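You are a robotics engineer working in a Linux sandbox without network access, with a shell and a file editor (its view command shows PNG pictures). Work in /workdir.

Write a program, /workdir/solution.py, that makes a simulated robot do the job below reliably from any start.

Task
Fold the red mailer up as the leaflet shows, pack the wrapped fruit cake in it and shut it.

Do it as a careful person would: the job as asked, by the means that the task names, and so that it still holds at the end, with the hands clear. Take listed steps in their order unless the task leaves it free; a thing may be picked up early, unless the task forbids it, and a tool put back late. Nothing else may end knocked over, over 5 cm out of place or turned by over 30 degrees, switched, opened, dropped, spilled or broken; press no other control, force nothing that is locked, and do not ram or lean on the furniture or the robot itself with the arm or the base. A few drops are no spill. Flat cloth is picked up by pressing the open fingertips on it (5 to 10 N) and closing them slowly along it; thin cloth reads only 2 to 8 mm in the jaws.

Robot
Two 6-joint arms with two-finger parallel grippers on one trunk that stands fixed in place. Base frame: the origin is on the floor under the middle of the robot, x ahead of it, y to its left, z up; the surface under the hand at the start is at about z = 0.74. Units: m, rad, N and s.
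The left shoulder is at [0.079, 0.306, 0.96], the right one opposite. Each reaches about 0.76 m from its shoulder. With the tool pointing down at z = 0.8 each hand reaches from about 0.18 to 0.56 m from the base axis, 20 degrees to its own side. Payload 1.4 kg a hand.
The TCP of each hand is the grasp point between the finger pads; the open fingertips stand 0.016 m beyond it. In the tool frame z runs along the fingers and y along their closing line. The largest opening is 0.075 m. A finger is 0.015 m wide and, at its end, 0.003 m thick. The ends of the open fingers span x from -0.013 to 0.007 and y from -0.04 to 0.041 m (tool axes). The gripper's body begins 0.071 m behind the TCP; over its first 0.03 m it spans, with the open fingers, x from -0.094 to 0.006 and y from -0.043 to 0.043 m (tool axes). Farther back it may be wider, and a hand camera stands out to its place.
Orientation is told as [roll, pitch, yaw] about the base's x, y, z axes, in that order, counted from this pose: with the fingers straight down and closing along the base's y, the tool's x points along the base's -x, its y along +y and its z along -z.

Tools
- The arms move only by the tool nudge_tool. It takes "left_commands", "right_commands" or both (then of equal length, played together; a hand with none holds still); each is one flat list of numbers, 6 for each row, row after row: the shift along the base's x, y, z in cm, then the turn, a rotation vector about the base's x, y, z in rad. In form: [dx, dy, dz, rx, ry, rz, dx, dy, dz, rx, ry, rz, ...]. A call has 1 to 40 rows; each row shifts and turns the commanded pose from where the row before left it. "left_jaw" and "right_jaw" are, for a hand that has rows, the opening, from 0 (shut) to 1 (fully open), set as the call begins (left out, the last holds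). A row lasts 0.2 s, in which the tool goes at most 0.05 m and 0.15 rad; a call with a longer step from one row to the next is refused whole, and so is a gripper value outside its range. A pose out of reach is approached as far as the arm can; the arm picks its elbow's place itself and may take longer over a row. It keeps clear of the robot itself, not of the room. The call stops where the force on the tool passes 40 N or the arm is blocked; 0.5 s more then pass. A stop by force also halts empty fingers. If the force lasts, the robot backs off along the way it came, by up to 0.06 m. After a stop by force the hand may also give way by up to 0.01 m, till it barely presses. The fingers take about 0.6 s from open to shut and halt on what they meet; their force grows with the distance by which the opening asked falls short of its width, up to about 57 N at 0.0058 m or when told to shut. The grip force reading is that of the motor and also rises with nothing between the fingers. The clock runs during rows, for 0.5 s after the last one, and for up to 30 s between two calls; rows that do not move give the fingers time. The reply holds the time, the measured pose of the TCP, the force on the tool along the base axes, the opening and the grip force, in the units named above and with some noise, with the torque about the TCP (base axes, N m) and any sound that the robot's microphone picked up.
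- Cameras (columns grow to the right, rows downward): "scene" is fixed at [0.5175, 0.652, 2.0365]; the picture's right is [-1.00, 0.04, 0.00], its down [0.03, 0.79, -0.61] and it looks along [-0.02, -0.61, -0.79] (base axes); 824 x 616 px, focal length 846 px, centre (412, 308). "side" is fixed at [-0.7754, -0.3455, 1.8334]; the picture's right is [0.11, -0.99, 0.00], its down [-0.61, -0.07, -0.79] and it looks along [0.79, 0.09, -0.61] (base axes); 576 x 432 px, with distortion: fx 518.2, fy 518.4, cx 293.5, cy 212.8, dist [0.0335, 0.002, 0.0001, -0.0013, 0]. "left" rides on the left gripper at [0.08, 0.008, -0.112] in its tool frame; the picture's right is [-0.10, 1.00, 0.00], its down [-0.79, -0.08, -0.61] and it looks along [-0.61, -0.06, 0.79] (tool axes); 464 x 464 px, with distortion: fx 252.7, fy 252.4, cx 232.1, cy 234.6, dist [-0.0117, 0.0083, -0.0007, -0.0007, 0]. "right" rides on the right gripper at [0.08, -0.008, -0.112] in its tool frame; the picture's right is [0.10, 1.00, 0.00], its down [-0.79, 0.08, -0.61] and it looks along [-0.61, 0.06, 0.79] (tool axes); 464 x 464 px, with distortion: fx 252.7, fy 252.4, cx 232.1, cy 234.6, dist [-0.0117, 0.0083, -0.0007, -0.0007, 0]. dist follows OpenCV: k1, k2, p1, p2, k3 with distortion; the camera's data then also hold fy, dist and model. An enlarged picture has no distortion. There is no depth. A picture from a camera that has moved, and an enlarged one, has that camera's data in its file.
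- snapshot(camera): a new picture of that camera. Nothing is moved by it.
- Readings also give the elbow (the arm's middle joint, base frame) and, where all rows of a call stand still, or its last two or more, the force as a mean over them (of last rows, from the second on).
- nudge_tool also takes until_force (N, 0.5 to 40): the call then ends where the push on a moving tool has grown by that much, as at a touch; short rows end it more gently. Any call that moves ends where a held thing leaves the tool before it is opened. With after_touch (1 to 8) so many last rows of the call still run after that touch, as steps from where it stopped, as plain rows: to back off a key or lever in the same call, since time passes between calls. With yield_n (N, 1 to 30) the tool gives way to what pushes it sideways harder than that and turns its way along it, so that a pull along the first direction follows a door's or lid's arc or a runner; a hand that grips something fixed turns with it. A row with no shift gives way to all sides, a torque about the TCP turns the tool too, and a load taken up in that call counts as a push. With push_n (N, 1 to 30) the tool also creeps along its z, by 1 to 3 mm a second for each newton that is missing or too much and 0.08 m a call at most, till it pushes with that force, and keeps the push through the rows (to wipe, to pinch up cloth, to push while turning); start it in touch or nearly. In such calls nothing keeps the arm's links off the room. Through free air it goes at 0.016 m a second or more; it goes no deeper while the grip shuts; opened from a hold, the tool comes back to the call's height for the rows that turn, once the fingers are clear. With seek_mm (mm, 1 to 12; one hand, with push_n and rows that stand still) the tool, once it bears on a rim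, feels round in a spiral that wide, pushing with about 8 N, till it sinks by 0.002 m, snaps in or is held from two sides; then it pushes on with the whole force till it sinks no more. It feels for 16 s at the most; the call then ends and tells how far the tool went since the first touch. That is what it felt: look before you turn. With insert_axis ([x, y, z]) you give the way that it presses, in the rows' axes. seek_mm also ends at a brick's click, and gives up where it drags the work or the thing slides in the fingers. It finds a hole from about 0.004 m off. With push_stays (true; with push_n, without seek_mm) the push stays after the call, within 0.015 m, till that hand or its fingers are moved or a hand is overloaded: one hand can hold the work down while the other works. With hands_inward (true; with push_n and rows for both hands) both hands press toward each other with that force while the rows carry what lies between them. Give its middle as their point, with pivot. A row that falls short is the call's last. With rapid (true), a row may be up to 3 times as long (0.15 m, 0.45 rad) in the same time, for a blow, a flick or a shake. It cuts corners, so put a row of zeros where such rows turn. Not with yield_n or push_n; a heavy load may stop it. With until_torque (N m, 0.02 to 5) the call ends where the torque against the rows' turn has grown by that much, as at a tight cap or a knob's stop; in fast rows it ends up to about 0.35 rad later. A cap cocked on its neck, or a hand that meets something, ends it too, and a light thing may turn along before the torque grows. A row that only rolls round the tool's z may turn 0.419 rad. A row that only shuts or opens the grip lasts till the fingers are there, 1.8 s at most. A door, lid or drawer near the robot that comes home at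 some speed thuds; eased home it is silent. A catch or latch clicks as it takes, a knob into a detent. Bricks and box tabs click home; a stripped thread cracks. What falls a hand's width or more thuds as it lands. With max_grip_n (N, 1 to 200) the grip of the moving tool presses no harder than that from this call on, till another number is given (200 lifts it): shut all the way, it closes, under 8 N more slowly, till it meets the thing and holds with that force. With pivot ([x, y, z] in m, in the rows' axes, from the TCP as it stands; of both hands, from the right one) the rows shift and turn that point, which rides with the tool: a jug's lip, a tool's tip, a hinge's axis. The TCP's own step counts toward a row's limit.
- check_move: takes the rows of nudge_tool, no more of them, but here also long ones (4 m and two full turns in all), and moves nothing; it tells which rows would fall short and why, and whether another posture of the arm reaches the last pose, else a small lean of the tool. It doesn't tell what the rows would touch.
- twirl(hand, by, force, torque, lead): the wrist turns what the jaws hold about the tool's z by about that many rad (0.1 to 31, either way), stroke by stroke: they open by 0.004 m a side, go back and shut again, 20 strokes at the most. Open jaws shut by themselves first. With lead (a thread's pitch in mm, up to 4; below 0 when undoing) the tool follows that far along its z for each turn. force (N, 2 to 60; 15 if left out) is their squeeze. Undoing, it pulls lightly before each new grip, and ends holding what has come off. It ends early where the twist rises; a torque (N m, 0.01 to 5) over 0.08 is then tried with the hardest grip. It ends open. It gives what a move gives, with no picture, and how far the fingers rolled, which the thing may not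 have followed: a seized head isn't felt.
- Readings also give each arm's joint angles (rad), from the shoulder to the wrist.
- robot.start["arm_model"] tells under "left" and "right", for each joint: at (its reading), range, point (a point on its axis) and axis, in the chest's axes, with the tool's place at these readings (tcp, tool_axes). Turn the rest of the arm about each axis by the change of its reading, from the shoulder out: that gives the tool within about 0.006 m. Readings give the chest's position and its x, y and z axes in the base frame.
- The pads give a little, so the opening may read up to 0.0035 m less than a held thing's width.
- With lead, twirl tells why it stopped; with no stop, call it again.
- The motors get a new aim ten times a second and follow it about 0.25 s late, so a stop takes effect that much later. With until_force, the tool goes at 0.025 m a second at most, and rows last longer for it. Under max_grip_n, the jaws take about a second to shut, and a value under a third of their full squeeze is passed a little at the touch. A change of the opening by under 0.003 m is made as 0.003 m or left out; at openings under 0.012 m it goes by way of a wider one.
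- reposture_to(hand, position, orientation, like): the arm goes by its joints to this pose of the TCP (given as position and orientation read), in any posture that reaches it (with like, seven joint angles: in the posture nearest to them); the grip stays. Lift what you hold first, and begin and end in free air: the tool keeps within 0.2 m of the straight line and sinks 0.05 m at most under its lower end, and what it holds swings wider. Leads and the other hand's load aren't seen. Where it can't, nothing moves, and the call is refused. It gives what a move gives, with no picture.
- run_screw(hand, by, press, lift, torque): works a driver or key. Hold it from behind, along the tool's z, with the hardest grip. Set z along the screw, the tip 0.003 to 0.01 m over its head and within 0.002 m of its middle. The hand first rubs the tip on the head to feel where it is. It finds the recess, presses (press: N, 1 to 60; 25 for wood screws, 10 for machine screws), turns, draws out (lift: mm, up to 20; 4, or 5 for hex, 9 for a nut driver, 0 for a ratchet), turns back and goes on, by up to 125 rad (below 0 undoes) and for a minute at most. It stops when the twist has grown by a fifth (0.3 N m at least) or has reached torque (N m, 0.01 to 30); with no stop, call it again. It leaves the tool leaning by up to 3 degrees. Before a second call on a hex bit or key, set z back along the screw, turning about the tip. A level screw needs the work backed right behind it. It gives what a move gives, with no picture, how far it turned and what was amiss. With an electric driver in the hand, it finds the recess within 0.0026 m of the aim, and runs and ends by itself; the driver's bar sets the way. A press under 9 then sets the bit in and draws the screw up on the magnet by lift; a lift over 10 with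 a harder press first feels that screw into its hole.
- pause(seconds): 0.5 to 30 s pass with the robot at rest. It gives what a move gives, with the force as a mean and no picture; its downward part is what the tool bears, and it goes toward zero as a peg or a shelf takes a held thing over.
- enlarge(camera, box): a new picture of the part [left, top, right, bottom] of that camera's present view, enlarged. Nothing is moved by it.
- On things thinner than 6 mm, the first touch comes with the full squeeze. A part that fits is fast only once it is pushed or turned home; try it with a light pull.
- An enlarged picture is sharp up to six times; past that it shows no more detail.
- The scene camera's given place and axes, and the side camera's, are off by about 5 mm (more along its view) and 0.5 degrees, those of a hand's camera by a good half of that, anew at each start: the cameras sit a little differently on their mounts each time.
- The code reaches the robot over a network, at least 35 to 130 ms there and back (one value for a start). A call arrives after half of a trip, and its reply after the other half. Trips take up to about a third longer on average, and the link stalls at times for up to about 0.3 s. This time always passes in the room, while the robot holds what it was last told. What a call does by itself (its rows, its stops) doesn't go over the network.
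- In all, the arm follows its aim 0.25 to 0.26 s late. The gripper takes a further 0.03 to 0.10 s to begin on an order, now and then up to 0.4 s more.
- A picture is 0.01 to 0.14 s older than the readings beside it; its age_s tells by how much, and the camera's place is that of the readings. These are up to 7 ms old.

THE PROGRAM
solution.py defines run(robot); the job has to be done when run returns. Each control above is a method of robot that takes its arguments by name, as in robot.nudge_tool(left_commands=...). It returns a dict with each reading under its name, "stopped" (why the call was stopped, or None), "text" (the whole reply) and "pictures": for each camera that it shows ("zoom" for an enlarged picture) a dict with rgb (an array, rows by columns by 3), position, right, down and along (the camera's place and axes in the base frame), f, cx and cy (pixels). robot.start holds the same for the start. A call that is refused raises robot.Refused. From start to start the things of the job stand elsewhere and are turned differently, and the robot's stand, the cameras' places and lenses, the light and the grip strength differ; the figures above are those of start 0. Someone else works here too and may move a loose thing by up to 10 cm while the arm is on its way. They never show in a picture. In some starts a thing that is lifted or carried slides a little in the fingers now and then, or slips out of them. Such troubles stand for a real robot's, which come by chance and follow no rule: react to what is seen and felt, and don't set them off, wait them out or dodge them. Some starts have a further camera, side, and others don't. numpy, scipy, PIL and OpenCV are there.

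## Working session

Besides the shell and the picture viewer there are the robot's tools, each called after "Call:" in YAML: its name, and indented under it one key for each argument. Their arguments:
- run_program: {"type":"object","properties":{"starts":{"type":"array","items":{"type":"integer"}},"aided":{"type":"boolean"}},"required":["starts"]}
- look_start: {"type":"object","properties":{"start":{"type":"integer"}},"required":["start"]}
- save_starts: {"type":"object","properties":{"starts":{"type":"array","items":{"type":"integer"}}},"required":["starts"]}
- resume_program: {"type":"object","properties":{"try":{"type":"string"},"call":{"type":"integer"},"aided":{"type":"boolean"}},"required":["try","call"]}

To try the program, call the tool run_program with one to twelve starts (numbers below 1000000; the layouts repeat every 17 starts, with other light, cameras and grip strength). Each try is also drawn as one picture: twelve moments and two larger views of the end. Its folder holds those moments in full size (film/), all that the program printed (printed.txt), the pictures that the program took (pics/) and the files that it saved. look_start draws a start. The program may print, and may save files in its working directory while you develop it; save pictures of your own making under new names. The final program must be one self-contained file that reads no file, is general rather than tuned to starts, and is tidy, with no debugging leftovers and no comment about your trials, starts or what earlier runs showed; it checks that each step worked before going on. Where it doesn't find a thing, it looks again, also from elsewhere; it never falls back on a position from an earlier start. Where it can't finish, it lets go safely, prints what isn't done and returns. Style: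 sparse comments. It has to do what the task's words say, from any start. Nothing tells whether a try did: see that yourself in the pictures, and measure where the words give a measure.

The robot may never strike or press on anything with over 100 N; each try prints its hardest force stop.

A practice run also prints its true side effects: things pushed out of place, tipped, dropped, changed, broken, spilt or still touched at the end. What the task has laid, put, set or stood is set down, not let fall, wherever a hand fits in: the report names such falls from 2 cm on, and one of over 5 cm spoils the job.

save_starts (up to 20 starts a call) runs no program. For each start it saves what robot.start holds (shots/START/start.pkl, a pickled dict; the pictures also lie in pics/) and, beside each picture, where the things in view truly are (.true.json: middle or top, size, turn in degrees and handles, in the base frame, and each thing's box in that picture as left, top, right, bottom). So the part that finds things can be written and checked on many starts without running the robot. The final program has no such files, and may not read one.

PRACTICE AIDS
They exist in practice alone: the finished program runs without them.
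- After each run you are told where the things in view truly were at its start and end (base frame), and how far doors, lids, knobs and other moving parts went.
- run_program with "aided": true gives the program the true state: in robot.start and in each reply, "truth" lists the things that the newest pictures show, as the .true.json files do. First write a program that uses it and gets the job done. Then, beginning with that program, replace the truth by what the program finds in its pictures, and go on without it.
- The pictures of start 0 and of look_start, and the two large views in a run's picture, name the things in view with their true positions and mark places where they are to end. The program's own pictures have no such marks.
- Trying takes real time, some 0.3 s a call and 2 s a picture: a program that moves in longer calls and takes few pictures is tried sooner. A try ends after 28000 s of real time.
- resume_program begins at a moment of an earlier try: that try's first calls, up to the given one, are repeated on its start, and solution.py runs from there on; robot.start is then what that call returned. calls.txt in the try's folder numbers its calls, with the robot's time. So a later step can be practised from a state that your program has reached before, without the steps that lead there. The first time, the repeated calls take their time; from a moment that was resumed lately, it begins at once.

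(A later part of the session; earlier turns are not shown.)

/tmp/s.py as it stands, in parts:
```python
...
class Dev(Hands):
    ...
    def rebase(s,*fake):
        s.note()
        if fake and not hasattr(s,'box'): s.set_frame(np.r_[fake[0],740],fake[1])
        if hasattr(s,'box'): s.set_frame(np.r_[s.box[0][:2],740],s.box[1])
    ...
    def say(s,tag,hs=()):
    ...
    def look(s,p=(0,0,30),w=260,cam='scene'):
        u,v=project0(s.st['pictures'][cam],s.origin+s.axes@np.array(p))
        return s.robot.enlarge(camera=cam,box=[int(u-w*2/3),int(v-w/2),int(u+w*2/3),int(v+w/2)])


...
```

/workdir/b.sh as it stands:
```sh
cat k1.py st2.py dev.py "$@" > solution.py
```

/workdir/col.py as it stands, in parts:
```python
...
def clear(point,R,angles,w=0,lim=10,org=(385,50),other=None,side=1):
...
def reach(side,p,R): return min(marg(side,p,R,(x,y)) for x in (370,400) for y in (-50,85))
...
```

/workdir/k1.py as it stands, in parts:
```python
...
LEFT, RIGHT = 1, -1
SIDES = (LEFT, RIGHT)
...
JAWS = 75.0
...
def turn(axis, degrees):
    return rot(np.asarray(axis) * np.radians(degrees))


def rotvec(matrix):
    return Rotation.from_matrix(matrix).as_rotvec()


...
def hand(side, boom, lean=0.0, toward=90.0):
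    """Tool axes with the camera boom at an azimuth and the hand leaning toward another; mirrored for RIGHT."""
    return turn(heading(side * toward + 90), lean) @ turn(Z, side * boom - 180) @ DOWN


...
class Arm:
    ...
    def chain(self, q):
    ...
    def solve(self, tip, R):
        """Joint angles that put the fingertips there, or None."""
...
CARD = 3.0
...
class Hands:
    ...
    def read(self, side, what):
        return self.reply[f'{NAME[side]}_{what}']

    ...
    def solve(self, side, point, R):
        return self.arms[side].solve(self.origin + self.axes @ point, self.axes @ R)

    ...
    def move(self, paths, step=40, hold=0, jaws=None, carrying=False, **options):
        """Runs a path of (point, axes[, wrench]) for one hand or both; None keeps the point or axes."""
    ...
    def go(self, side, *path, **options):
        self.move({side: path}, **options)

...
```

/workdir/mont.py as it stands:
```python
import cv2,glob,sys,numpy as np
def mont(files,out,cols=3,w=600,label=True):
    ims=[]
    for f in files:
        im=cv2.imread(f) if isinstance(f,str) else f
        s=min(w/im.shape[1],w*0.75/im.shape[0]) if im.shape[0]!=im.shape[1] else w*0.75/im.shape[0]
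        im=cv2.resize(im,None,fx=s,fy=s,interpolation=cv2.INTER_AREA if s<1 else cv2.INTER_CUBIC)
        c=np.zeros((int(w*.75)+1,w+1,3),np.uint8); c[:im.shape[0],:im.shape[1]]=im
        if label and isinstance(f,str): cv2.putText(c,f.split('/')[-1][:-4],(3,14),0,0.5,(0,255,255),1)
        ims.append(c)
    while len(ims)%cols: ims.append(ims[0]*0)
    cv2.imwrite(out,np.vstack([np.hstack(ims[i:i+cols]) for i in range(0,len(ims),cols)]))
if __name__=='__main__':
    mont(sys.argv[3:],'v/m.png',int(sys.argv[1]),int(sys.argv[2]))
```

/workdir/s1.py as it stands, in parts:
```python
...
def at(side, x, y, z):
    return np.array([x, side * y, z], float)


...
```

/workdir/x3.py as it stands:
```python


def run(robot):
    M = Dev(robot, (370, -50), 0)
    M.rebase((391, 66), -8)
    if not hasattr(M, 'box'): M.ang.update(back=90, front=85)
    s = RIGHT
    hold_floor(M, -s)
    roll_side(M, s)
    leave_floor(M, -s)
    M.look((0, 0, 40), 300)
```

Call:
resume_program:
  try: "050_start2"
  call: 142
  aided: true

```text
start 2: the program crashed; ended at 365 s after 9 calls; force stops 1, the hardest at 40 N; side effects: cake box is still touched; cake box right side is still touched; cake box right inner is still touched; picture: runs/053_start2/film.png
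truly, at the start (base frame, m): red mailer middle [0.37, -0.065, 0.741], turned -117.0 degrees; wrapped fruit cake middle [0.632, 0.167, 0.759], turned 20.0 degrees; red mailer inside top [0.374, -0.066, 0.743], turned -117.0 degrees; red mailer left front ear middle [0.35, 0.095, 0.741], turned to -0.0 degrees (shut 90.0, open 0.0); red mailer right outer wall middle [0.306, -0.189, 0.741], turned to 0.0 degrees (shut 90.0, open 0.0); red mailer right front ear middle [0.228, -0.14, 0.741], turned to -0.0 degrees (shut 90.0, open 0.0); red mailer right wall top middle [0.29, -0.22, 0.741], turned to 0.0 degrees (shut 90.0, open 0.0); red mailer front wall middle [0.288, -0.022, 0.741], turned to 0.0 degrees (shut 90.0, open 0.0); red mailer right inner wall middle [0.275, -0.25, 0.741], turned to 0.0 degrees (shut 90.0, open 0.0); red mailer right back ear middle [0.391, -0.224, 0.741], turned to 0.0 degrees (shut 90.0, open 0.0); red mailer left outer wall middle [0.435, 0.06, 0.741], turned to 0.0 degrees (shut 90.0, open 0.0); red mailer left wall top middle [0.451, 0.091, 0.741], turned to 0.0 degrees (shut 90.0, open 0.0); red mailer back wall middle [0.453, -0.107, 0.741], turned to -0.0 degrees (shut 90.0, open 0.0); red mailer left inner wall middle [0.466, 0.121, 0.741], turned to 0.0 degrees (shut 90.0, open 0.0); red mailer right lid wing middle [0.48, -0.256, 0.741], turned to 0.0 degrees (shut 90.0, open 0.0); red mailer lid middle [0.534, -0.149, 0.741], turned to -0.0 degrees (shut 90.0, open 0.0)
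truly, at the end (base frame, m): red mailer middle [0.389, 0.07, 0.742], turned -99.0 degrees; wrapped fruit cake middle [0.613, 0.366, 0.759], turned 0.0 degrees; red mailer inside top [0.393, 0.07, 0.743], turned -99.0 degrees; red mailer right inner wall middle [0.374, -0.031, 0.776], turned to 108.8 degrees (shut 90.0, open 0.0); red mailer right outer wall middle [0.373, -0.037, 0.773], turned to 90.0 degrees (shut 90.0, open 0.0); red mailer right front ear middle [0.34, -0.029, 0.771], turned to 89.6 degrees (shut 90.0, open 0.0); red mailer right wall top middle [0.373, -0.034, 0.806], turned to 71.3 degrees (shut 90.0, open 0.0); red mailer left inner wall middle [0.405, 0.17, 0.775], turned to 98.7 degrees (shut 90.0, open 0.0); red mailer left outer wall middle [0.406, 0.177, 0.773], turned to 89.6 degrees (shut 90.0, open 0.0); red mailer left wall top middle [0.405, 0.174, 0.805], turned to 80.5 degrees (shut 90.0, open 0.0); red mailer left back ear middle [0.44, 0.169, 0.773], turned to 89.5 degrees (shut 90.0, open 0.0); red mailer front wall middle [0.329, 0.079, 0.773], turned to 90.6 degrees (shut 90.0, open 0.0); red mailer back wall middle [0.451, 0.061, 0.773], turned to 87.8 degrees (shut 90.0, open 0.0); red mailer right lid wing middle [0.436, -0.059, 0.865], turned to 0.5 degrees (shut 90.0, open 0.0); red mailer left lid wing middle [0.472, 0.179, 0.865], turned to 0.1 degrees (shut 90.0, open 0.0); red mailer lid middle [0.454, 0.06, 0.864], turned to 0.6 degrees (shut 90.0, open 0.0)
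truly, parts that move: red mailer left front ear turns from 90 (shut) to 0 (open) degrees: -0 at the start, -0 to -0 on the way, -0 at the end; red mailer right outer wall turns from 90 (shut) to 0 (open) degrees: 0 at the start, 0 to 90.4 on the way, 90 at the end; red mailer right front ear turns from 90 (shut) to 0 (open) degrees: -0 at the start, -0 to 90 on the way, 89.6 at the end; red mailer right wall top turns from 90 (shut) to 0 (open) degrees: 0 at the start, 0 to 99.6 on the way, 71.3 at the end; red mailer front wall turns from 90 (shut) to 0 (open) degrees: 0 at the start, 0 to 90.7 on the way, 90.6 at the end; red mailer right inner wall turns from 90 (shut) to 0 (open) degrees: 0 at the start, 0 to 108.8 on the way, 108.8 at the end; red mailer right back ear turns from 90 (shut) to 0 (open) degrees: 0 at the start, 0 to 90 on the way, 89.6 at the end; red mailer left outer wall turns from 90 (shut) to 0 (open) degrees: 0 at the start, 0 to 89.6 on the way, 89.6 at the end
press l[-16 63 2] e[-6 1 -1] F[-2 1 15] w0.0/40 box[0 0 1] 0/0 Lr=80 Lo=90 Ro=34 Rfe=86 Li=99 Lbe=90 Rbe=82 fr=91 ba=88
outside r[-8 -259 21] e[0 0 -1] F[-1 0 1] w48.0/0 box[1 0 1] 0/0
roll r[-6 -98 52] e[2 -4 0] F[0 -1 4] w48.0/0 Ri=18 Rr=100 Ro=90 Rfe=90 Rbe=90
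close r[-4 -86 37] e[4 2 2] F[0 0 3] w44.2/0 Ri=30
close r[-5 -91 24] e[3 1 2] F[-1 -1 4] w34.7/1 Ri=49
close r[-3 -94 20] e[5 2 3] F[0 0 2] w29.0/1 Ri=58
TROUBLE squeeze stopped in row 2 (left hand): the force on the tool passed its limit at 40 N (the readings are from after the stop); the commanded pose is now the measured one r[-4 -99 21] e[0 0 0] F[1 0 0] w8.3/56 box[0 4 2] 0/0 Ri=109 Rr=71
Traceback (most recent call last):
  File "solution.py", line 563, in run
    roll_side(M, s)
    ~~~~~~~~~^^^^^^
  File "solution.py", line 544, in roll_side
    M.go(side, (at(side, -8, 104, 19), R), jaws=0, hold=3, tag='squeeze'); st(M, side)
    ~~~~^^^^^^^^^^^^^^^^^^^^^^^^^^^^^^^^^^^^^^^^^^^^^^^^^^^^^^^^^^^^^^^^^
  File "solution.py", line 244, in go
    self.move({side: path}, **options)
    ~~~~~~~~~^^^^^^^^^^^^^^^^^^^^^^^^^
  File "solution.py", line 285, in move
    try: Hands.move(s,paths,**k)
         ~~~~~~~~~~^^^^^^^^^^^^^
  File "solution.py", line 241, in move
    raise Trouble(self.reply['stopped'] or 'an arm fell short of its aim')
<run_path>.Trouble: stopped in row 2 (left hand): the force on the tool passed its limit at 40 N (the readings are from after the stop); the commanded pose is now the measured one
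```

```bash
cd /workdir && python3 - <<'E'
s=open('s4.py').read()
s=s.replace("    M.go(side, (at(side, -8, 104, 19), R), jaws=0, hold=3, tag='squeeze')","    M.go(-side, (M.aim[-side][0] + 14 * Z, None))\n    M.go(side, (at(side, -8, 104, 19), R), jaws=0, max_grip_n=55, hold=4, tag='squeeze')")
open('s4.py','w').write(s)
E
sh b.sh s1.py s2.py s3.py s4.py x3.py; python3 fake.py 2 | tail -3
```

```text
click r[-12 -108 58] e[-9 -6 -9] F[0 0 -1] w0.0/0
   0.0 0.0 0.0 tab [32.0 -242.0 1.5]
off r[-25 -102 120] e[0 0 0] F[0 0 -1] w0.0/0
```

Call:
resume_program:
  try: "050_start2"
  call: 142
  aided: true

```text
start 2: the program ran to its end; ended at 379 s after 18 calls; force stops 0; side effects: none; picture: runs/054_start2/film.png
truly, at the start (base frame, m): red mailer middle [0.37, -0.065, 0.741], turned -117.0 degrees; wrapped fruit cake middle [0.632, 0.167, 0.759], turned 20.0 degrees; red mailer inside top [0.374, -0.066, 0.743], turned -117.0 degrees; red mailer left front ear middle [0.35, 0.095, 0.741], turned to -0.0 degrees (shut 90.0, open 0.0); red mailer right outer wall middle [0.306, -0.189, 0.741], turned to 0.0 degrees (shut 90.0, open 0.0); red mailer right front ear middle [0.228, -0.14, 0.741], turned to -0.0 degrees (shut 90.0, open 0.0); red mailer right wall top middle [0.29, -0.22, 0.741], turned to 0.0 degrees (shut 90.0, open 0.0); red mailer front wall middle [0.288, -0.022, 0.741], turned to 0.0 degrees (shut 90.0, open 0.0); red mailer right inner wall middle [0.275, -0.25, 0.741], turned to 0.0 degrees (shut 90.0, open 0.0); red mailer right back ear middle [0.391, -0.224, 0.741], turned to 0.0 degrees (shut 90.0, open 0.0); red mailer left outer wall middle [0.435, 0.06, 0.741], turned to 0.0 degrees (shut 90.0, open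 0.0); red mailer left wall top middle [0.451, 0.091, 0.741], turned to 0.0 degrees (shut 90.0, open 0.0); red mailer back wall middle [0.453, -0.107, 0.741], turned to -0.0 degrees (shut 90.0, open 0.0); red mailer left inner wall middle [0.466, 0.121, 0.741], turned to 0.0 degrees (shut 90.0, open 0.0); red mailer right lid wing middle [0.48, -0.256, 0.741], turned to 0.0 degrees (shut 90.0, open 0.0); red mailer lid middle [0.534, -0.149, 0.741], turned to -0.0 degrees (shut 90.0, open 0.0)
truly, at the end (base frame, m): red mailer middle [0.391, 0.073, 0.741], turned -99.0 degrees; wrapped fruit cake middle [0.613, 0.366, 0.759], turned 0.0 degrees; red mailer inside top [0.395, 0.072, 0.743], turned -99.0 degrees; red mailer right wall top middle [0.374, -0.031, 0.805], turned to 81.7 degrees (shut 90.0, open 0.0); red mailer right lid wing middle [0.433, -0.056, 0.865], turned to 0.5 degrees (shut 90.0, open 0.0); red mailer right front ear middle [0.341, -0.025, 0.771], turned to 89.6 degrees (shut 90.0, open 0.0); red mailer left wall top middle [0.408, 0.177, 0.805], turned to 80.5 degrees (shut 90.0, open 0.0); red mailer right inner wall middle [0.375, -0.027, 0.774], turned to 97.5 degrees (shut 90.0, open 0.0); red mailer right outer wall middle [0.374, -0.034, 0.773], turned to 89.6 degrees (shut 90.0, open 0.0); red mailer lid middle [0.453, 0.063, 0.864], turned to 0.4 degrees (shut 90.0, open 0.0); red mailer left lid wing middle [0.472, 0.182, 0.865], turned to 0.1 degrees (shut 90.0, open 0.0); red mailer left inner wall middle [0.407, 0.173, 0.775], turned to 98.7 degrees (shut 90.0, open 0.0); red mailer front wall middle [0.33, 0.083, 0.773], turned to 90.6 degrees (shut 90.0, open 0.0); red mailer left outer wall middle [0.408, 0.18, 0.773], turned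 to 89.6 degrees (shut 90.0, open 0.0); red mailer tuck flap middle [0.453, 0.063, 0.952], turned to 1.1 degrees (shut 90.0, open 0.0); red mailer back wall middle [0.452, 0.063, 0.773], turned to 89.2 degrees (shut 90.0, open 0.0)
truly, parts that move: red mailer left front ear turns from 90 (shut) to 0 (open) degrees: -0 at the start, -0 to -0 on the way, -0 at the end; red mailer right outer wall turns from 90 (shut) to 0 (open) degrees: 0 at the start, 0 to 90.4 on the way, 89.6 at the end; red mailer right front ear turns from 90 (shut) to 0 (open) degrees: -0 at the start, -0 to 90 on the way, 89.6 at the end; red mailer right wall top turns from 90 (shut) to 0 (open) degrees: 0 at the start, 0 to 99.6 on the way, 81.7 at the end; red mailer front wall turns from 90 (shut) to 0 (open) degrees: 0 at the start, 0 to 90.7 on the way, 90.6 at the end; red mailer right inner wall turns from 90 (shut) to 0 (open) degrees: 0 at the start, 0 to 107.9 on the way, 97.5 at the end; red mailer right back ear turns from 90 (shut) to 0 (open) degrees: 0 at the start, 0 to 90 on the way, 89.5 at the end; red mailer left outer wall turns from 90 (shut) to 0 (open) degrees: 0 at the start, 0 to 89.6 on the way, 89.6 at the end
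press l[-16 63 2] e[-6 1 -1] F[-2 1 15] w0.0/40 box[0 0 1] 0/0 Lr=80 Lo=90 Ro=34 Rfe=86 Li=99 Lbe=90 Rbe=82 fr=91 ba=88
outside r[-8 -259 21] e[0 0 -1] F[-1 0 1] w48.0/0 box[1 0 1] 0/0
roll r[-6 -98 52] e[2 -4 0] F[0 -1 4] w48.0/0 Ri=18 Rr=100 Ro=90 Rfe=90 Rbe=90
close r[-4 -86 37] e[4 2 2] F[0 0 3] w44.2/0 Ri=30
close r[-5 -91 24] e[3 1 2] F[-1 -1 4] w34.7/1 Ri=49
close r[-3 -94 20] e[5 2 3] F[0 0 2] w29.0/1 Ri=58
squeeze r[-3 -97 21] e[5 7 2] F[1 2 3] w8.5/52 box[2 9 5] 0/2 Ri=108 Rr=72
   89.9 72.3 107.9 tab [32.0 -102.0 2.6]
ease r[-2 -97 21] e[6 8 2] F[0 2 3] w9.3/6 box[2 8 4] 0/2
   89.9 73.0 107.2 tab [32.0 -102.0 2.6]
slide r[-3 -98 13] e[5 7 2] F[-1 0 9] w9.3/7 box[2 8 3] 0/1 Ri=98 Rr=82 <heard: click, click>
   89.7 81.8 98.5 tab [32.0 -101.9 1.6]
up r[-8 -106 90] e[0 -1 0] F[0 -1 0] w26.2/0 box[2 7 1] 0/0
   89.6 81.7 97.5 tab [32.0 -100.7 1.6]
click r[-5 -104 65] e[-2 -1 -2] F[0 0 14] w0.0/39
   89.6 81.7 97.5 tab [32.0 -100.7 1.6]
off r[-24 -102 119] e[1 0 -1] F[1 0 0] w0.0/39
```

```bash
cd /workdir
tail -1 runs/054_start2/calls.txt; cat col.py ik.py t4.py
```

```text
160 379.3 s enlarge
"""clearances of the hand from the card; exec after k1"""
def hand_points(w=0.0):
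    P=[]
    for z in np.r_[np.arange(16,-62,-3.0)]:
        t=np.interp(-z,[-16,10,48,62],[3,7,25,27]); x0=np.interp(-z,[-16,30,47],[-6,-50,-95])
        for x in np.linspace(x0,6,max(3,int((6-x0)/4))):
            for sg in (1,-1):
                for y in (w/2,w/2+t): P.append((x,sg*y,z))
    hy=max(43,w/2+30)
    for x in np.linspace(-94,6,21):
        for y in np.linspace(-hy,hy,19):
            for z in (-62,-72,-82): P.append((x,y,z))
    for z in np.arange(-82,-190,-6):
        for a in np.arange(0,6.28,0.25): P.append((-44+32*np.cos(a),32*np.sin(a),z))
    for x in np.arange(-15,100,5):
        for y in (-18,0,18) if x>65 else (-6,6):
            for z in (-97,-111,-125): P.append((x,y,z))
    return np.array(P)-(0,0,16)
BALL=np.array([v for v in np.random.RandomState(0).randn(160,3)]); BALL/=np.linalg.norm(BALL,axis=1)[:,None]
def wrist_points(side,p,R,orgs=((385,-50),(385,85))):
    o=[np.zeros((0,3))]
    for org in orgs:
        q=AR[side].solve(np.r_[org,740]+np.array(p,float),R)
        if q is None: continue
        P=AR[side].chain(q)[2]-np.r_[org,740]
        o+=[P[4]+52*BALL,P[3]+45*BALL,P[5]+40*BALL,P[3]*.75+P[2]*.25+38*BALL]
    return np.vstack(o)
def sn(k): return k if isinstance(k,str) else 'RL'[k[1]>0]+' '+k[0]
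def poly_dist(Q,poly):
    poly=np.array(poly,float); a=poly; b=np.roll(poly,-1,0); d=b-a
    t=np.clip(((Q[:,None]-a)*d).sum(2)/np.maximum((d*d).sum(1),1e-9),0,1); D=np.linalg.norm(Q[:,None]-a-t[...,None]*d,axis=2).min(1)
    cr=((a[:,1]>Q[:,None,1])!=(b[:,1]>Q[:,None,1]))&(Q[:,None,0]<a[:,0]+(Q[:,None,1]-a[:,1])*d[:,0]/np.where(d[:,1]==0,1e-9,d[:,1]))
    return np.where(cr.sum(1)%2==1,0,D)
def clear(point,R,angles,w=0,lim=10,org=(385,50),other=None,side=1):
    H=hand_points(w); W=H@R.T+point; o=[]
    V=wrist_points(side,point,R); W=np.vstack([W,V]); H=np.vstack([H,0*V-999])
    for k in PANELS:
        Q,t=placement(k,angles); L=(W-t)@Q; near=np.abs(L[:,2]-1.5)<lim+2
        if not near.any(): continue
        d=np.hypot(poly_dist(L[near,:2],PANELS[k][3]),np.maximum(np.abs(L[near,2]-1.5)-1.5,0)); i=d.argmin()
        if d[i]<lim:
            up=-H[near][d<d[i]+0.7,2]; o.append('%s %.0f@%d-%d'%(sn(k),d[i],up.min(),up.max()))
    if W[:,2].min()<lim: o.append('table %.0f@%d'%(W[:,2].min(),-H[W[:,2].argmin(),2]))
    B=W[H[:,0]>-900]+np.r_[org,0]; d=np.hypot(np.maximum(B[:,0]-170,0),np.maximum(np.abs(B[:,2]-100)-25,0)).min()
    if d<lim+10: o.append('shelf %.0f'%d)
    if other is not None:
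        from scipy.spatial import cKDTree
        d=cKDTree(hand_points(other[2] if len(other)>2 else 0)@other[1].T+other[0]).query(W)[0].min()
        if d<40: o.append('OTHER %.0f'%d)
    return '; '.join(o)
def reach(side,p,R): return min(marg(side,p,R,(x,y)) for x in (370,400) for y in (-50,85))
from scipy.spatial import cKDTree
def card_cloud(angles,keys):
    P=[]
    for k in keys:
        poly=np.array(PANELS[k][3],float); lo,hi=poly.min(0),poly.max(0)
        G=np.stack(np.meshgrid(np.arange(lo[0],hi[0],3.),np.arange(lo[1],hi[1],3.)),-1).reshape(-1,2); G=G[poly_dist(G,poly)==0]
        E=np.vstack([np.linspace(a,b,int(np.linalg.norm(a-b)/2)+2) for a,b in zip(poly,np.roll(poly,-1,0))])
        G=np.vstack([G,E]); P.append(on(k,np.c_[G,np.full(len(G),1.5)],angles))
    return np.vstack(P)
def candidates(booms=range(45,271,15),leans=(0,12,24,34,44,54,62),step=20):
    return [(b,l,t) for b in booms for l in leans for t in (range(0,360,step) if l else [90])]
def best_path(side,way,w=0,cands=None,smooth=0.06,want=16,extra=None,free=22,wt=4):
    """way: list of (point, angles, target panels, other hand or None)"""
    C=cands or candidates(); RS=np.array([hand(side,*c) for c in C]); H=hand_points(w); H=H[np.r_[np.arange(0,len(H),4)]]; up=-H[:,2]
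    cost=[]
    for n,(p,angles,target,other) in enumerate(way):
        T=cKDTree(card_cloud(angles,[k for k in PANELS if k not in target])); T2=cKDTree(card_cloud(angles,target)) if target else None
        T3=cKDTree(hand_points(other[2] if len(other)>2 else 0)@other[1].T+other[0]) if other else None
        c=np.full(len(C),1e3)
        for i,R in enumerate(RS):
            W=H@R.T+p
            if W[up>8,2].min()<3: continue
            m=min(marg(side,p,R,o) for o in ((400,-50),(400,85)))
            if m<5: continue
            m=min(m,*(marg(side,p,R,o) for o in ((370,-50),(370,85))))
            if m<5: continue
            need=np.minimum(want,4+up*0.25)
            v=max(0,(need-T.query(W,distance_upper_bound=30)[0]+1.5).max())**2/8+max(0,18-m)**2/30+max(0,(need-W[:,2]).max())**2/8
            if T2: v+=max(0,(np.minimum(want,wt+(up-free)*0.2)-T2.query(W,distance_upper_bound=30)[0]+1.5)[up>free].max())**2/6
            if T3: v+=max(0,30-T3.query(W,distance_upper_bound=40)[0].min())**2/30
            v+=max(0,20-np.hypot(np.maximum(W[:,0]+375-170,0),np.maximum(np.abs(W[:,2]-100)-25,0)).min())**2/10
            V=wrist_points(side,p,R)[::2]; v+=max(0,want-min(T.query(V,distance_upper_bound=30)[0].min(),T2.query(V,distance_upper_bound=30)[0].min() if T2 else 99))**2/8
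            c[i]=v+C[i][1]*0.004+(extra(n,R) if extra else 0)
        cost.append(c)
    q=Rotation.from_matrix(RS).as_quat(); D=(2*np.degrees(np.arccos(np.clip(np.abs(q@q.T),0,1)))*smooth)**2/3
    acc=cost[0]; back=[]
    for c in cost[1:]:
        S=acc[:,None]+D; back.append(S.argmin(0)); acc=S.min(0)+c
    i=acc.argmin(); out=[i]
    for b in back[::-1]: i=b[i]; out.append(i)
    out=out[::-1]
    for i,c,(p,angles,target,other) in zip(out,cost,way): print(np.round(p),C[i],'cost %.1f'%c[i],'reach',reach(side,p,RS[i]),clear(p,RS[i],angles,w,lim=14,other=other,side=side))
    return [C[i] for i in out]
import pickle,numpy as np
exec(open('k1.py').read())
st=pickle.load(open('shots/2/start.pkl','rb'))
AR={s:Arm(st,s) for s in SIDES}
def marg(side,p,R,org=(385,50)):
    a=AR[side]; q=a.solve(np.r_[org,740]+np.array(p,float),R)
    return -9 if q is None else round(np.degrees(a.margin(q)))
def qq(side,p,R,org=(385,50)):
    a=AR[side]; a2=a.limits.copy(); a.limits=a2*0+[-9,9]; q=a.solve(np.r_[org,740]+np.array(p,float),R); a.limits=a2
    return None if q is None else np.round(np.degrees(q))
exec(open('ik.py').read()); exec(open('col.py').read())
for f in ('s1.py','s2.py','s3.py','s4.py'): exec(open(f).read())
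A={'front':81,'back':85,**{(w+' ear',s):88 for w in ('front','back') for s in SIDES}}
print(clear(np.array([0,80,3.]),hand(LEFT,90,30),{'back':80},lim=20))
for s in SIDES:
  o=(np.array([-8,-s*66,5.]),inside(-s)); print('holder',clear(*o,A,lim=20,side=-s),reach(-s,*o))
  for a in (0,45,90):
    p,R,_=under_side(s,a); print(a,p.round(),clear(p,R,{**A,('outer',s):a},lim=20,side=s,other=o),reach(s,p,R))
  for p,f in roll_path(s):
    p=p+at(s,0,28.5,0); print(p.round(),clear(p,inside(s),A,54,lim=20,side=s,other=o),reach(s,p,inside(s)))
```

```bash
cd /workdir && cat > t5.py <<'E'
exec(open('ik.py').read()); exec(open('col.py').read())
for f in ('s1.py','s2.py','s3.py','s4.py'): exec(open(f).read())
TRAY={'front':89,'back':89,**{(w+' ear',s):89.5 for w in ('front','back') for s in SIDES},**{(k,s):a for s in SIDES for k,a in (('outer',90),('rim',81),('inner',99))}}
E
cat > t6.py <<'E'
exec(open('t5.py').read())
for boom in (90,270):
 for lean in (-30,-15,0,15,30):
  for back in (0,8):
    R=turn(Y,-back)@hand(LEFT,boom,lean,90)
    for z in (17,90):
      p=np.array([-12,0,z]); print(boom,lean,back,z,'reach',reach(LEFT,p,R),clear(p,R,TRAY,68 if z<20 else 56,lim=20))
E
python3 t6.py
```

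```text
90 -30 0 17 reach -9 floor 11@0-0; front 0@42-88; back 9@78-88; lid 9@78-98; R front ear 0@60-88; R back ear 0@60-88; R outer 0@63-88; R rim 1@98-98; R inner 0@60-88; R wing 3@999-999; table 14@0
90 -30 0 90 reach -9 lid 16@78-98; flap 18@98-98; R wing 16@78-98
90 -30 8 17 reach -9 floor 6@0-0; front 0@33-98; back 14@78-78; lid 15@78-78; R front ear 0@60-88; R back ear 0@60-78; R outer 0@63-98; R rim 0@88-98; R inner 0@60-88; R wing 16@78-88; table 9@0
90 -30 8 90 reach -9 R wing 19@78-78
90 -15 0 17 reach -9 floor 12@0-0; front 0@42-48; back 10@78-78; lid 2@999-999; flap 7@999-999; R front ear 0@63-69; R back ear 0@63-69; R outer 0@63-72; R rim 0@72-75; R inner 0@60-72; R wing 0@999-999; table 15@0
90 -15 0 90 reach -9 lid 17@78-98; flap 8@999-999; R wing 16@78-98
90 -15 8 17 reach -9 floor 7@0-0; front 0@33-78; lid 18@78-78; R front ear 0@63-75; R back ear 1@63-63; R outer 0@63-78; R rim 0@66-78; R inner 0@60-78; R wing 17@78-78; table 10@0
90 -15 8 90 reach -9 
90 0 0 17 reach 22 floor 14@0-0; front 0@42-45; back 20@54-60; lid 0@999-999; flap 0@999-999; R outer 19@63-63; R rim 15@63-63; R inner 15@63-63; R wing 9@78-999; table 17@0
90 0 0 90 reach 7 lid 17@78-88; flap 10@999-999; R wing 17@78-88
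90 0 8 17 reach 35 floor 9@0-0; front 0@33-39; R front ear 16@63-63; R outer 15@63-63; R rim 10@63-63; R inner 10@63-63; table 12@0
90 0 8 90 reach 22 
90 15 0 17 reach 46 floor 12@0-0; front 0@42-48; back 18@57-63; lid 1@999-999; flap 0@999-999; table 15@0
90 15 0 90 reach 34 lid 17@78-98; flap 12@999-999
90 15 8 17 reach 55 floor 7@0-0; front 0@33-39; flap 20@999-999; table 10@0
90 15 8 90 reach 45 
90 30 0 17 reach 53 floor 11@0-0; front 0@42-48; back 15@63-66; lid 0@999-999; flap 0@999-999; L outer 17@113-113; L rim 16@113-113; L inner 19@113-113; table 14@0
90 30 0 90 reach 54 lid 17@78-98; flap 9@999-999
90 30 8 17 reach 45 floor 6@0-0; front 0@30-39; lid 19@78-78; flap 18@999-999; L front ear 19@113-113; L outer 14@113-113; L rim 14@113-113; L inner 18@113-113; table 9@0
90 30 8 90 reach 50 
270 -30 0 17 reach -9 floor 11@0-0; front 0@42-48; back 15@63-66; lid 9@78-98; R outer 17@113-113; R rim 16@113-113; R inner 19@113-113; table 14@0
270 -30 0 90 reach -9 lid 17@78-98; flap 17@78-98
270 -30 8 17 reach -9 floor 6@0-0; front 0@30-39; lid 19@78-78; R front ear 19@113-113; R outer 14@113-113; R rim 14@113-113; R inner 18@113-113; table 9@0
270 -30 8 90 reach -9 
270 -15 0 17 reach -9 floor 12@0-0; front 0@42-48; back 18@57-63; lid 10@78-98; table 15@0
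270 -15 0 90 reach -9 lid 17@78-98; flap 17@78-98
270 -15 8 17 reach -9 floor 7@0-0; front 0@33-39; table 10@0
270 -15 8 90 reach -9 
270 0 0 17 reach -9 floor 14@0-0; front 0@42-45; back 20@54-60; lid 10@78-98; L outer 19@63-63; L rim 15@63-63; L inner 15@63-63; L wing 10@78-98; table 17@0
270 0 0 90 reach -9 lid 17@78-88; flap 17@98-98; L wing 17@78-88
270 0 8 17 reach -9 floor 9@0-0; front 0@33-39; L front ear 16@63-63; L outer 15@63-63; L rim 10@63-63; L inner 10@63-63; table 12@0
270 0 8 90 reach -9 
270 15 0 17 reach -9 floor 12@0-0; front 0@42-48; back 10@78-78; lid 1@999-999; flap 0@999-999; L front ear 0@63-69; L back ear 0@63-69; L outer 0@63-72; L rim 0@72-75; L inner 0@60-72; L wing 1@999-999; table 15@0
270 15 0 90 reach -9 lid 17@78-98; flap 0@999-999; L wing 16@78-98
270 15 8 17 reach -9 floor 7@0-0; front 0@33-78; lid 12@999-999; flap 12@999-999; L front ear 0@63-75; L back ear 1@63-63; L outer 0@63-78; L rim 0@66-78; L inner 0@60-78; L wing 17@78-999; table 10@0
270 15 8 90 reach -9 flap 17@999-999
270 30 0 17 reach -9 floor 11@0-0; front 0@42-88; back 9@78-88; lid 0@999-999; flap 2@999-999; L front ear 0@60-88; L back ear 0@60-88; L outer 0@63-88; L rim 1@98-98; L inner 0@60-88; L wing 1@999-999; table 14@0
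270 30 0 90 reach -9 lid 13@999-999; flap 5@999-999; L wing 16@78-98
270 30 8 17 reach -9 floor 6@0-0; front 0@33-98; back 14@78-78; lid 11@999-999; flap 17@999-999; L front ear 0@60-88; L back ear 0@60-78; L outer 0@63-98; L rim 0@88-98; L inner 0@60-88; L wing 6@999-999; table 9@0
270 30 8 90 reach -9 flap 14@999-999; L wing 19@78-78
```

```bash
cd /workdir && cat > t6.py <<'E'
exec(open('t5.py').read())
def wrist_points(side,p,R,orgs=((385,-50),(385,85))):
    o=[np.zeros((0,3))]
    for org in orgs:
        q=AR[side].solve(np.r_[org,740]+np.array(p,float),R)
        if q is None: continue
        _,_,P,A=AR[side].chain(q); P=P-np.r_[org,740]
        print(P[3:].round(), A[4].round(2))
    return o[0]
wrist_points(LEFT,(0,0,20),hand(LEFT,90))
E
python3 t6.py; cat > t6.py <<'E'
exec(open('t5.py').read())
for lean in (10,20,30):
  for back in (8,12,16):
    R=turn(Y,-back)@hand(LEFT,90,lean,90)
    for z in (28,60,100):
      p=np.array([3-(z-28)*0.1,0,z]); print(lean,back,z,'reach',reach(LEFT,p,R),clear(p,R,TRAY,66 if z<30 else 56,lim=20))
E
python3 t6.py
```

```text
[[ -0. -44. 276.]
 [ 25. -75. 202.]
 [ -0. -44. 167.]] [ 0.64 -0.77 -0.  ]
[[ -0. -44. 276.]
 [ 31. -69. 202.]
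 [ -0. -44. 167.]] [ 0.78 -0.62 -0.  ]
10 8 28 reach 46 floor 19@0-0; front 8@48-51; back 19@36-42; lid 7@78-78; flap 5@999-999; R wing 19@63-69
10 8 60 reach 41 lid 16@78-78; flap 12@999-999
10 8 100 reach 35 
10 12 28 reach 52 floor 16@0-0; front 3@51-54; lid 13@78-78; flap 19@999-999; table 19@0
10 12 60 reach 47 
10 12 100 reach 40 
10 16 28 reach 54 floor 14@0-0; front 0@51-54; lid 19@78-78; table 17@0
10 16 60 reach 52 
10 16 100 reach 45 
20 8 28 reach 55 floor 18@0-0; front 7@51-54; back 18@36-45; lid 6@78-78; flap 4@999-999
20 8 60 reach 55 lid 15@78-78; flap 11@999-999
20 8 100 reach 48 lid 20@78-78
20 12 28 reach 51 floor 16@0-0; front 2@54-54; lid 12@78-78; flap 18@999-999; table 19@0
20 12 60 reach 52 
20 12 100 reach 53 
20 16 28 reach 47 floor 13@0-0; front 0@51-57; lid 18@78-78; table 16@0
20 16 60 reach 48 
20 16 100 reach 52 
30 8 28 reach 49 floor 17@0-0; front 4@57-57; back 16@42-48; lid 5@78-78; flap 2@999-999
30 8 60 reach 50 lid 14@78-78; flap 10@999-999
30 8 100 reach 53 lid 19@78-78
30 12 28 reach 45 floor 15@0-0; front 0@57-60; back 19@39-45; lid 11@78-78; flap 16@999-999; table 18@0
30 12 60 reach 46 lid 19@78-78
30 12 100 reach 49 
30 16 28 reach 41 floor 12@0-0; front 0@51-60; lid 16@78-78; L rim 19@113-113; table 15@0
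30 16 60 reach 42 front 19@33-42
30 16 100 reach 45 
```

```bash
cd /workdir
cat > s5.py <<'E'


def pack_cake(M, side, lean=20, depth=20):
    centre, yaw = M.axes.T @ (M.cake[0] - M.origin), M.cake[1] - np.degrees(rotvec(M.axes)[2])
    boom = side * (yaw + 180)
    R, grip = hand(side, boom, lean, boom), np.r_[centre[:2], depth]
    M.go(side, (grip + 90 * Z, R), (grip, R), jaws=JAWS, hold=2, tag='at cake')
    M.grip(side, 0, 5, hold=8); M.say('grip', [side])
    weight = 3.5 * Z
    down = turn(Y, -11) @ hand(side, 90, lean)
    spot = np.array([5, 0, CARD + depth + 5.5])
    M.go(side, (grip + 110 * Z, R, weight), step=20, tag='lifted'); print(M.cake)
    M.go(side, (at(side, -25, 200, 130), down, weight), (spot + (-14, 0, 95), down, weight), step=25, hold=2, tag='over'); print(M.axes.T @ (M.cake[0] - M.origin), M.cake[1:])
    M.go(side, (spot + (-3, 0, 20), down, weight), step=15, hold=1, tag='in'); print(M.axes.T @ (M.cake[0] - M.origin), M.cake[1:])
    M.go(side, (spot, down), step=6, hold=1, tag='down'); print(M.axes.T @ (M.cake[0] - M.origin), M.cake[1:])
    M.look((0, 0, 80), 300, 'side')
    M.grip(side, 64, hold=3); M.say('open', [side])
    M.go(side, (spot + (-16, 0, 110), down), tag='out'); print(M.axes.T @ (M.cake[0] - M.origin), M.cake[1:])
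E
cat > x3.py <<'E'


def run(robot):
    M = Dev(robot, (370, -50), 0)
    M.go(LEFT, (None, None))
    M.rebase((391, 66), -8)
    if not hasattr(M, 'box'): M.ang.update(back=90, front=85); M.cake = (np.array([613, 366, 759]), 0, 0)
    M.move({RIGHT: [(at(RIGHT, -70, 230, 200), hand(RIGHT, 150))], LEFT: [(at(LEFT, -40, 240, 160), hand(LEFT, 170, 20, 170))]})
    pack_cake(M, LEFT)
E
sh b.sh s1.py s2.py s3.py s4.py s5.py x3.py; python3 fake.py 2 | tail -3
```

```text
at cake l[178 328 20] e[0 0 0] F[0 0 1] w75.0/0 ba=90 fr=85
grip l[178 328 20] e[0 0 0] F[0 0 1] w65.0/0
TROUBLE lifted the left hand cannot reach [178. 328. 130.] l[178 328 20] e[0 0 0] F[0 0 1] w65.0/0Traceback (most recent call last):
  File "/workdir/fake.py", line 27, in <module>
    runpy.run_path('/workdir/solution.py')['run'](Fake(int(sys.argv[1]) if sys.argv[1:] else 2))
    ~~~~~~~~~~~~~~~~~~~~~~~~~~~~~~~~~~~~~~~~~~~~~^^^^^^^^^^^^^^^^^^^^^^^^^^^^^^^^^^^^^^^^^^^^^^^
  File "/workdir/solution.py", line 582, in run
    pack_cake(M, LEFT)
    ~~~~~~~~~^^^^^^^^^
  File "/workdir/solution.py", line 567, in pack_cake
    M.go(side, (grip + 110 * Z, R, weight), step=20, tag='lifted'); print(M.cake)
    ~~~~^^^^^^^^^^^^^^^^^^^^^^^^^^^^^^^^^^^^^^^^^^^^^^^^^^^^^^^^^^
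  File "/workdir/solution.py", line 244, in go
    self.move({side: path}, **options)
    ~~~~~~~~~^^^^^^^^^^^^^^^^^^^^^^^^^
  File "/workdir/solution.py", line 285, in move
    try: Hands.move(s,paths,**k)
         ~~~~~~~~~~^^^^^^^^^^^^^
  File "/workdir/solution.py", line 226, in move
    plans = {s: self.rows(s, path, step) for s, path in paths.items()}
                ~~~~~~~~~^^^^^^^^^^^^^^^
  File "/workdir/solution.py", line 214, in rows
    for f, q in self.postures(side, (p0, R0), (p, R), count):
                ~~~~~~~~~~~~~^^^^^^^^^^^^^^^^^^^^^^^^^^^^^^^
  File "/workdir/solution.py", line 201, in postures
    raise Trouble(f'the {NAME[side]} hand cannot reach {np.round(p)}')
<run_path>.Trouble: the left hand cannot reach [178. 328. 130.]
```

Call:
resume_program:
  try: "054_start2"
  call: 159
  aided: true

```text
start 2: the program crashed; ended at 392 s after 4 calls; force stops 0; side effects: fruit cake is still touched; picture: runs/055_start2/film.png
truly, at the start (base frame, m): red mailer middle [0.37, -0.065, 0.741], turned -117.0 degrees; wrapped fruit cake middle [0.632, 0.167, 0.759], turned 20.0 degrees; red mailer inside top [0.374, -0.066, 0.743], turned -117.0 degrees; red mailer left front ear middle [0.35, 0.095, 0.741], turned to -0.0 degrees (shut 90.0, open 0.0); red mailer right outer wall middle [0.306, -0.189, 0.741], turned to 0.0 degrees (shut 90.0, open 0.0); red mailer right front ear middle [0.228, -0.14, 0.741], turned to -0.0 degrees (shut 90.0, open 0.0); red mailer right wall top middle [0.29, -0.22, 0.741], turned to 0.0 degrees (shut 90.0, open 0.0); red mailer front wall middle [0.288, -0.022, 0.741], turned to 0.0 degrees (shut 90.0, open 0.0); red mailer right inner wall middle [0.275, -0.25, 0.741], turned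 to 0.0 degrees (shut 90.0, open 0.0); red mailer right back ear middle [0.391, -0.224, 0.741], turned to 0.0 degrees (shut 90.0, open 0.0); red mailer left outer wall middle [0.435, 0.06, 0.741], turned to 0.0 degrees (shut 90.0, open 0.0); red mailer left wall top middle [0.451, 0.091, 0.741], turned to 0.0 degrees (shut 90.0, open 0.0); red mailer back wall middle [0.453, -0.107, 0.741], turned to -0.0 degrees (shut 90.0, open 0.0); red mailer left inner wall middle [0.466, 0.121, 0.741], turned to 0.0 degrees (shut 90.0, open 0.0); red mailer right lid wing middle [0.48, -0.256, 0.741], turned to 0.0 degrees (shut 90.0, open 0.0); red mailer lid middle [0.534, -0.149, 0.741], turned to -0.0 degrees (shut 90.0, open 0.0)
truly, at the end (base frame, m): red mailer middle [0.391, 0.073, 0.741], turned -99.0 degrees; wrapped fruit cake middle [0.592, 0.328, 0.759], turned 0.0 degrees; red mailer inside top [0.395, 0.072, 0.743], turned -99.0 degrees; red mailer right lid wing middle [0.433, -0.056, 0.865], turned to 0.5 degrees (shut 90.0, open 0.0); red mailer right wall top middle [0.374, -0.031, 0.805], turned to 81.7 degrees (shut 90.0, open 0.0); red mailer left lid wing middle [0.472, 0.182, 0.865], turned to 0.1 degrees (shut 90.0, open 0.0); red mailer right front ear middle [0.341, -0.025, 0.771], turned to 89.6 degrees (shut 90.0, open 0.0); red mailer right outer wall middle [0.374, -0.034, 0.773], turned to 89.6 degrees (shut 90.0, open 0.0); red mailer left outer wall middle [0.408, 0.18, 0.773], turned to 89.6 degrees (shut 90.0, open 0.0); red mailer left wall top middle [0.408, 0.177, 0.805], turned to 80.5 degrees (shut 90.0, open 0.0); red mailer tuck flap middle [0.453, 0.063, 0.952], turned to 1.1 degrees (shut 90.0, open 0.0); red mailer left inner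 wall middle [0.407, 0.173, 0.775], turned to 98.7 degrees (shut 90.0, open 0.0); red mailer lid middle [0.453, 0.063, 0.864], turned to 0.4 degrees (shut 90.0, open 0.0); red mailer front wall middle [0.33, 0.083, 0.773], turned to 90.6 degrees (shut 90.0, open 0.0); egg box middle [0.834, 0.509, 0.895], turned -135.0 degrees; red mailer back wall middle [0.452, 0.063, 0.773], turned to 89.2 degrees (shut 90.0, open 0.0)
truly, parts that move: red mailer left front ear turns from 90 (shut) to 0 (open) degrees: -0 at the start, -0 to -0 on the way, -0 at the end; red mailer right outer wall turns from 90 (shut) to 0 (open) degrees: 0 at the start, 0 to 90.4 on the way, 89.6 at the end; red mailer right front ear turns from 90 (shut) to 0 (open) degrees: -0 at the start, -0 to 90 on the way, 89.6 at the end; red mailer right wall top turns from 90 (shut) to 0 (open) degrees: 0 at the start, 0 to 99.6 on the way, 81.7 at the end; red mailer front wall turns from 90 (shut) to 0 (open) degrees: 0 at the start, 0 to 90.7 on the way, 90.6 at the end; red mailer right inner wall turns from 90 (shut) to 0 (open) degrees: 0 at the start, 0 to 107.9 on the way, 97.5 at the end; red mailer right back ear turns from 90 (shut) to 0 (open) degrees: 0 at the start, 0 to 90 on the way, 89.5 at the end; red mailer left outer wall turns from 90 (shut) to 0 (open) degrees: 0 at the start, 0 to 89.6 on the way, 89.6 at the end
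at cake l[174 319 34] e[1 -5 14] F[-2 1 16] w74.4/0 box[0 0 1] 0/0 Rr=82 Rfe=90 Lr=80 Ri=98 Ro=90 Rbe=90 Li=99 fr=91 Lo=90 Lbe=90
grip l[177 305 34] e[3 -19 14] F[-2 -3 15] w19.4/5
TROUBLE lifted the left hand cannot reach [173. 324. 130.] l[177 305 34] e[3 -19 14] F[-2 -3 15] w19.4/5
Traceback (most recent call last):
  File "solution.py", line 582, in run
    pack_cake(M, LEFT)
    ~~~~~~~~~^^^^^^^^^
  File "solution.py", line 567, in pack_cake
    M.go(side, (grip + 110 * Z, R, weight), step=20, tag='lifted'); print(M.cake)
    ~~~~^^^^^^^^^^^^^^^^^^^^^^^^^^^^^^^^^^^^^^^^^^^^^^^^^^^^^^^^^^
  File "solution.py", line 244, in go
    self.move({side: path}, **options)
    ~~~~~~~~~^^^^^^^^^^^^^^^^^^^^^^^^^
  File "solution.py", line 285, in move
    try: Hands.move(s,paths,**k)
         ~~~~~~~~~~^^^^^^^^^^^^^
  File "solution.py", line 226, in move
    plans = {s: self.rows(s, path, step) for s, path in paths.items()}
                ~~~~~~~~~^^^^^^^^^^^^^^^
  File "solution.py", line 214, in rows
    for f, q in self.postures(side, (p0, R0), (p, R), count):
                ~~~~~~~~~~~~~^^^^^^^^^^^^^^^^^^^^^^^^^^^^^^^
  File "solution.py", line 201, in postures
    raise Trouble(f'the {NAME[side]} hand cannot reach {np.round(p)}')
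<run_path>.Trouble: the left hand cannot reach [173. 324. 130.]
```

```bash
cd /workdir && ls runs/055_start2/film; tail -5 runs/055_start2/calls.txt; grep -c "" runs/055_start2/printed.txt; python3 mont.py 4 412 $(ls runs/055_start2/film/*.png | head -12)
```

```text
00_347s.png
01_347s.png
02_366s.png
03_366s.png
04_366s.png
05_366s.png
06_392s.png
07_392s.png
08_392s.png
09_392s.png
10_392s.png
11_392s.png
159 379.2 s nudge_tool
160 380.0 s nudge_tool
161 381.8 s nudge_tool
162 384.7 s nudge_tool
163 391.9 s nudge_tool
29
```

View /workdir/v/m.png

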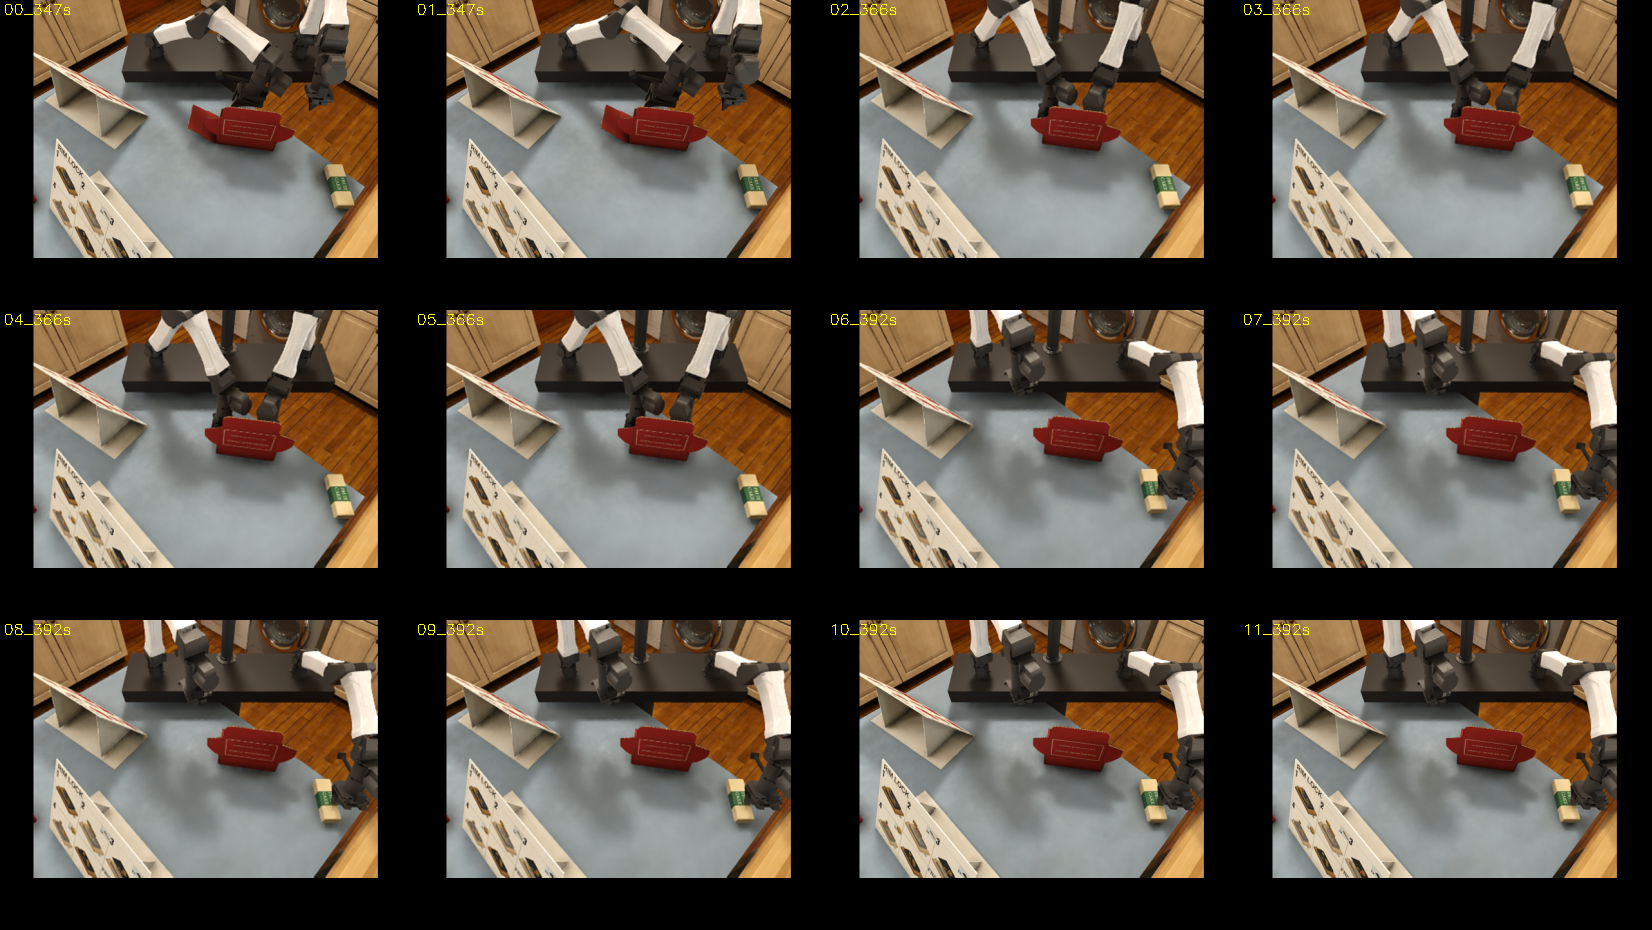

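```bash
cd /workdir && python3 - <<'E'
s=open('s5.py').read()
i=s.index("    centre, yaw ="); j=s.index("    M.grip(side, 0, 5")
s=s[:i]+'''    for height in (150, 110, 80, 55, 30, 0):
        centre, yaw = M.axes.T @ (M.cake[0] - M.origin), M.cake[1] - np.degrees(rotvec(M.axes)[2])
        boom = side * (yaw + 180)
        R, grip = hand(side, boom, lean, boom), np.r_[centre[:2], depth]
        M.go(side, (grip + (-height / 2, 0, height), R), jaws=JAWS, tag='at cake'); print(M.cake)
'''+s[j:]
s=s.replace("(grip + 110 * Z, R, weight)","(grip + (-20, 0, 80), R, weight)")
open('s5.py','w').write(s)
E
sh b.sh s1.py s2.py s3.py s4.py s5.py x3.py; python3 fake.py 2 | tail -3
```

```text
open l[5 0 29] e[0 0 0] F[0 0 1] w65.0/0
out l[-11 0 138] e[0 0 0] F[0 0 1] w65.0/0
[178.08758097 327.97684904  19.        ] (0, 0)
```

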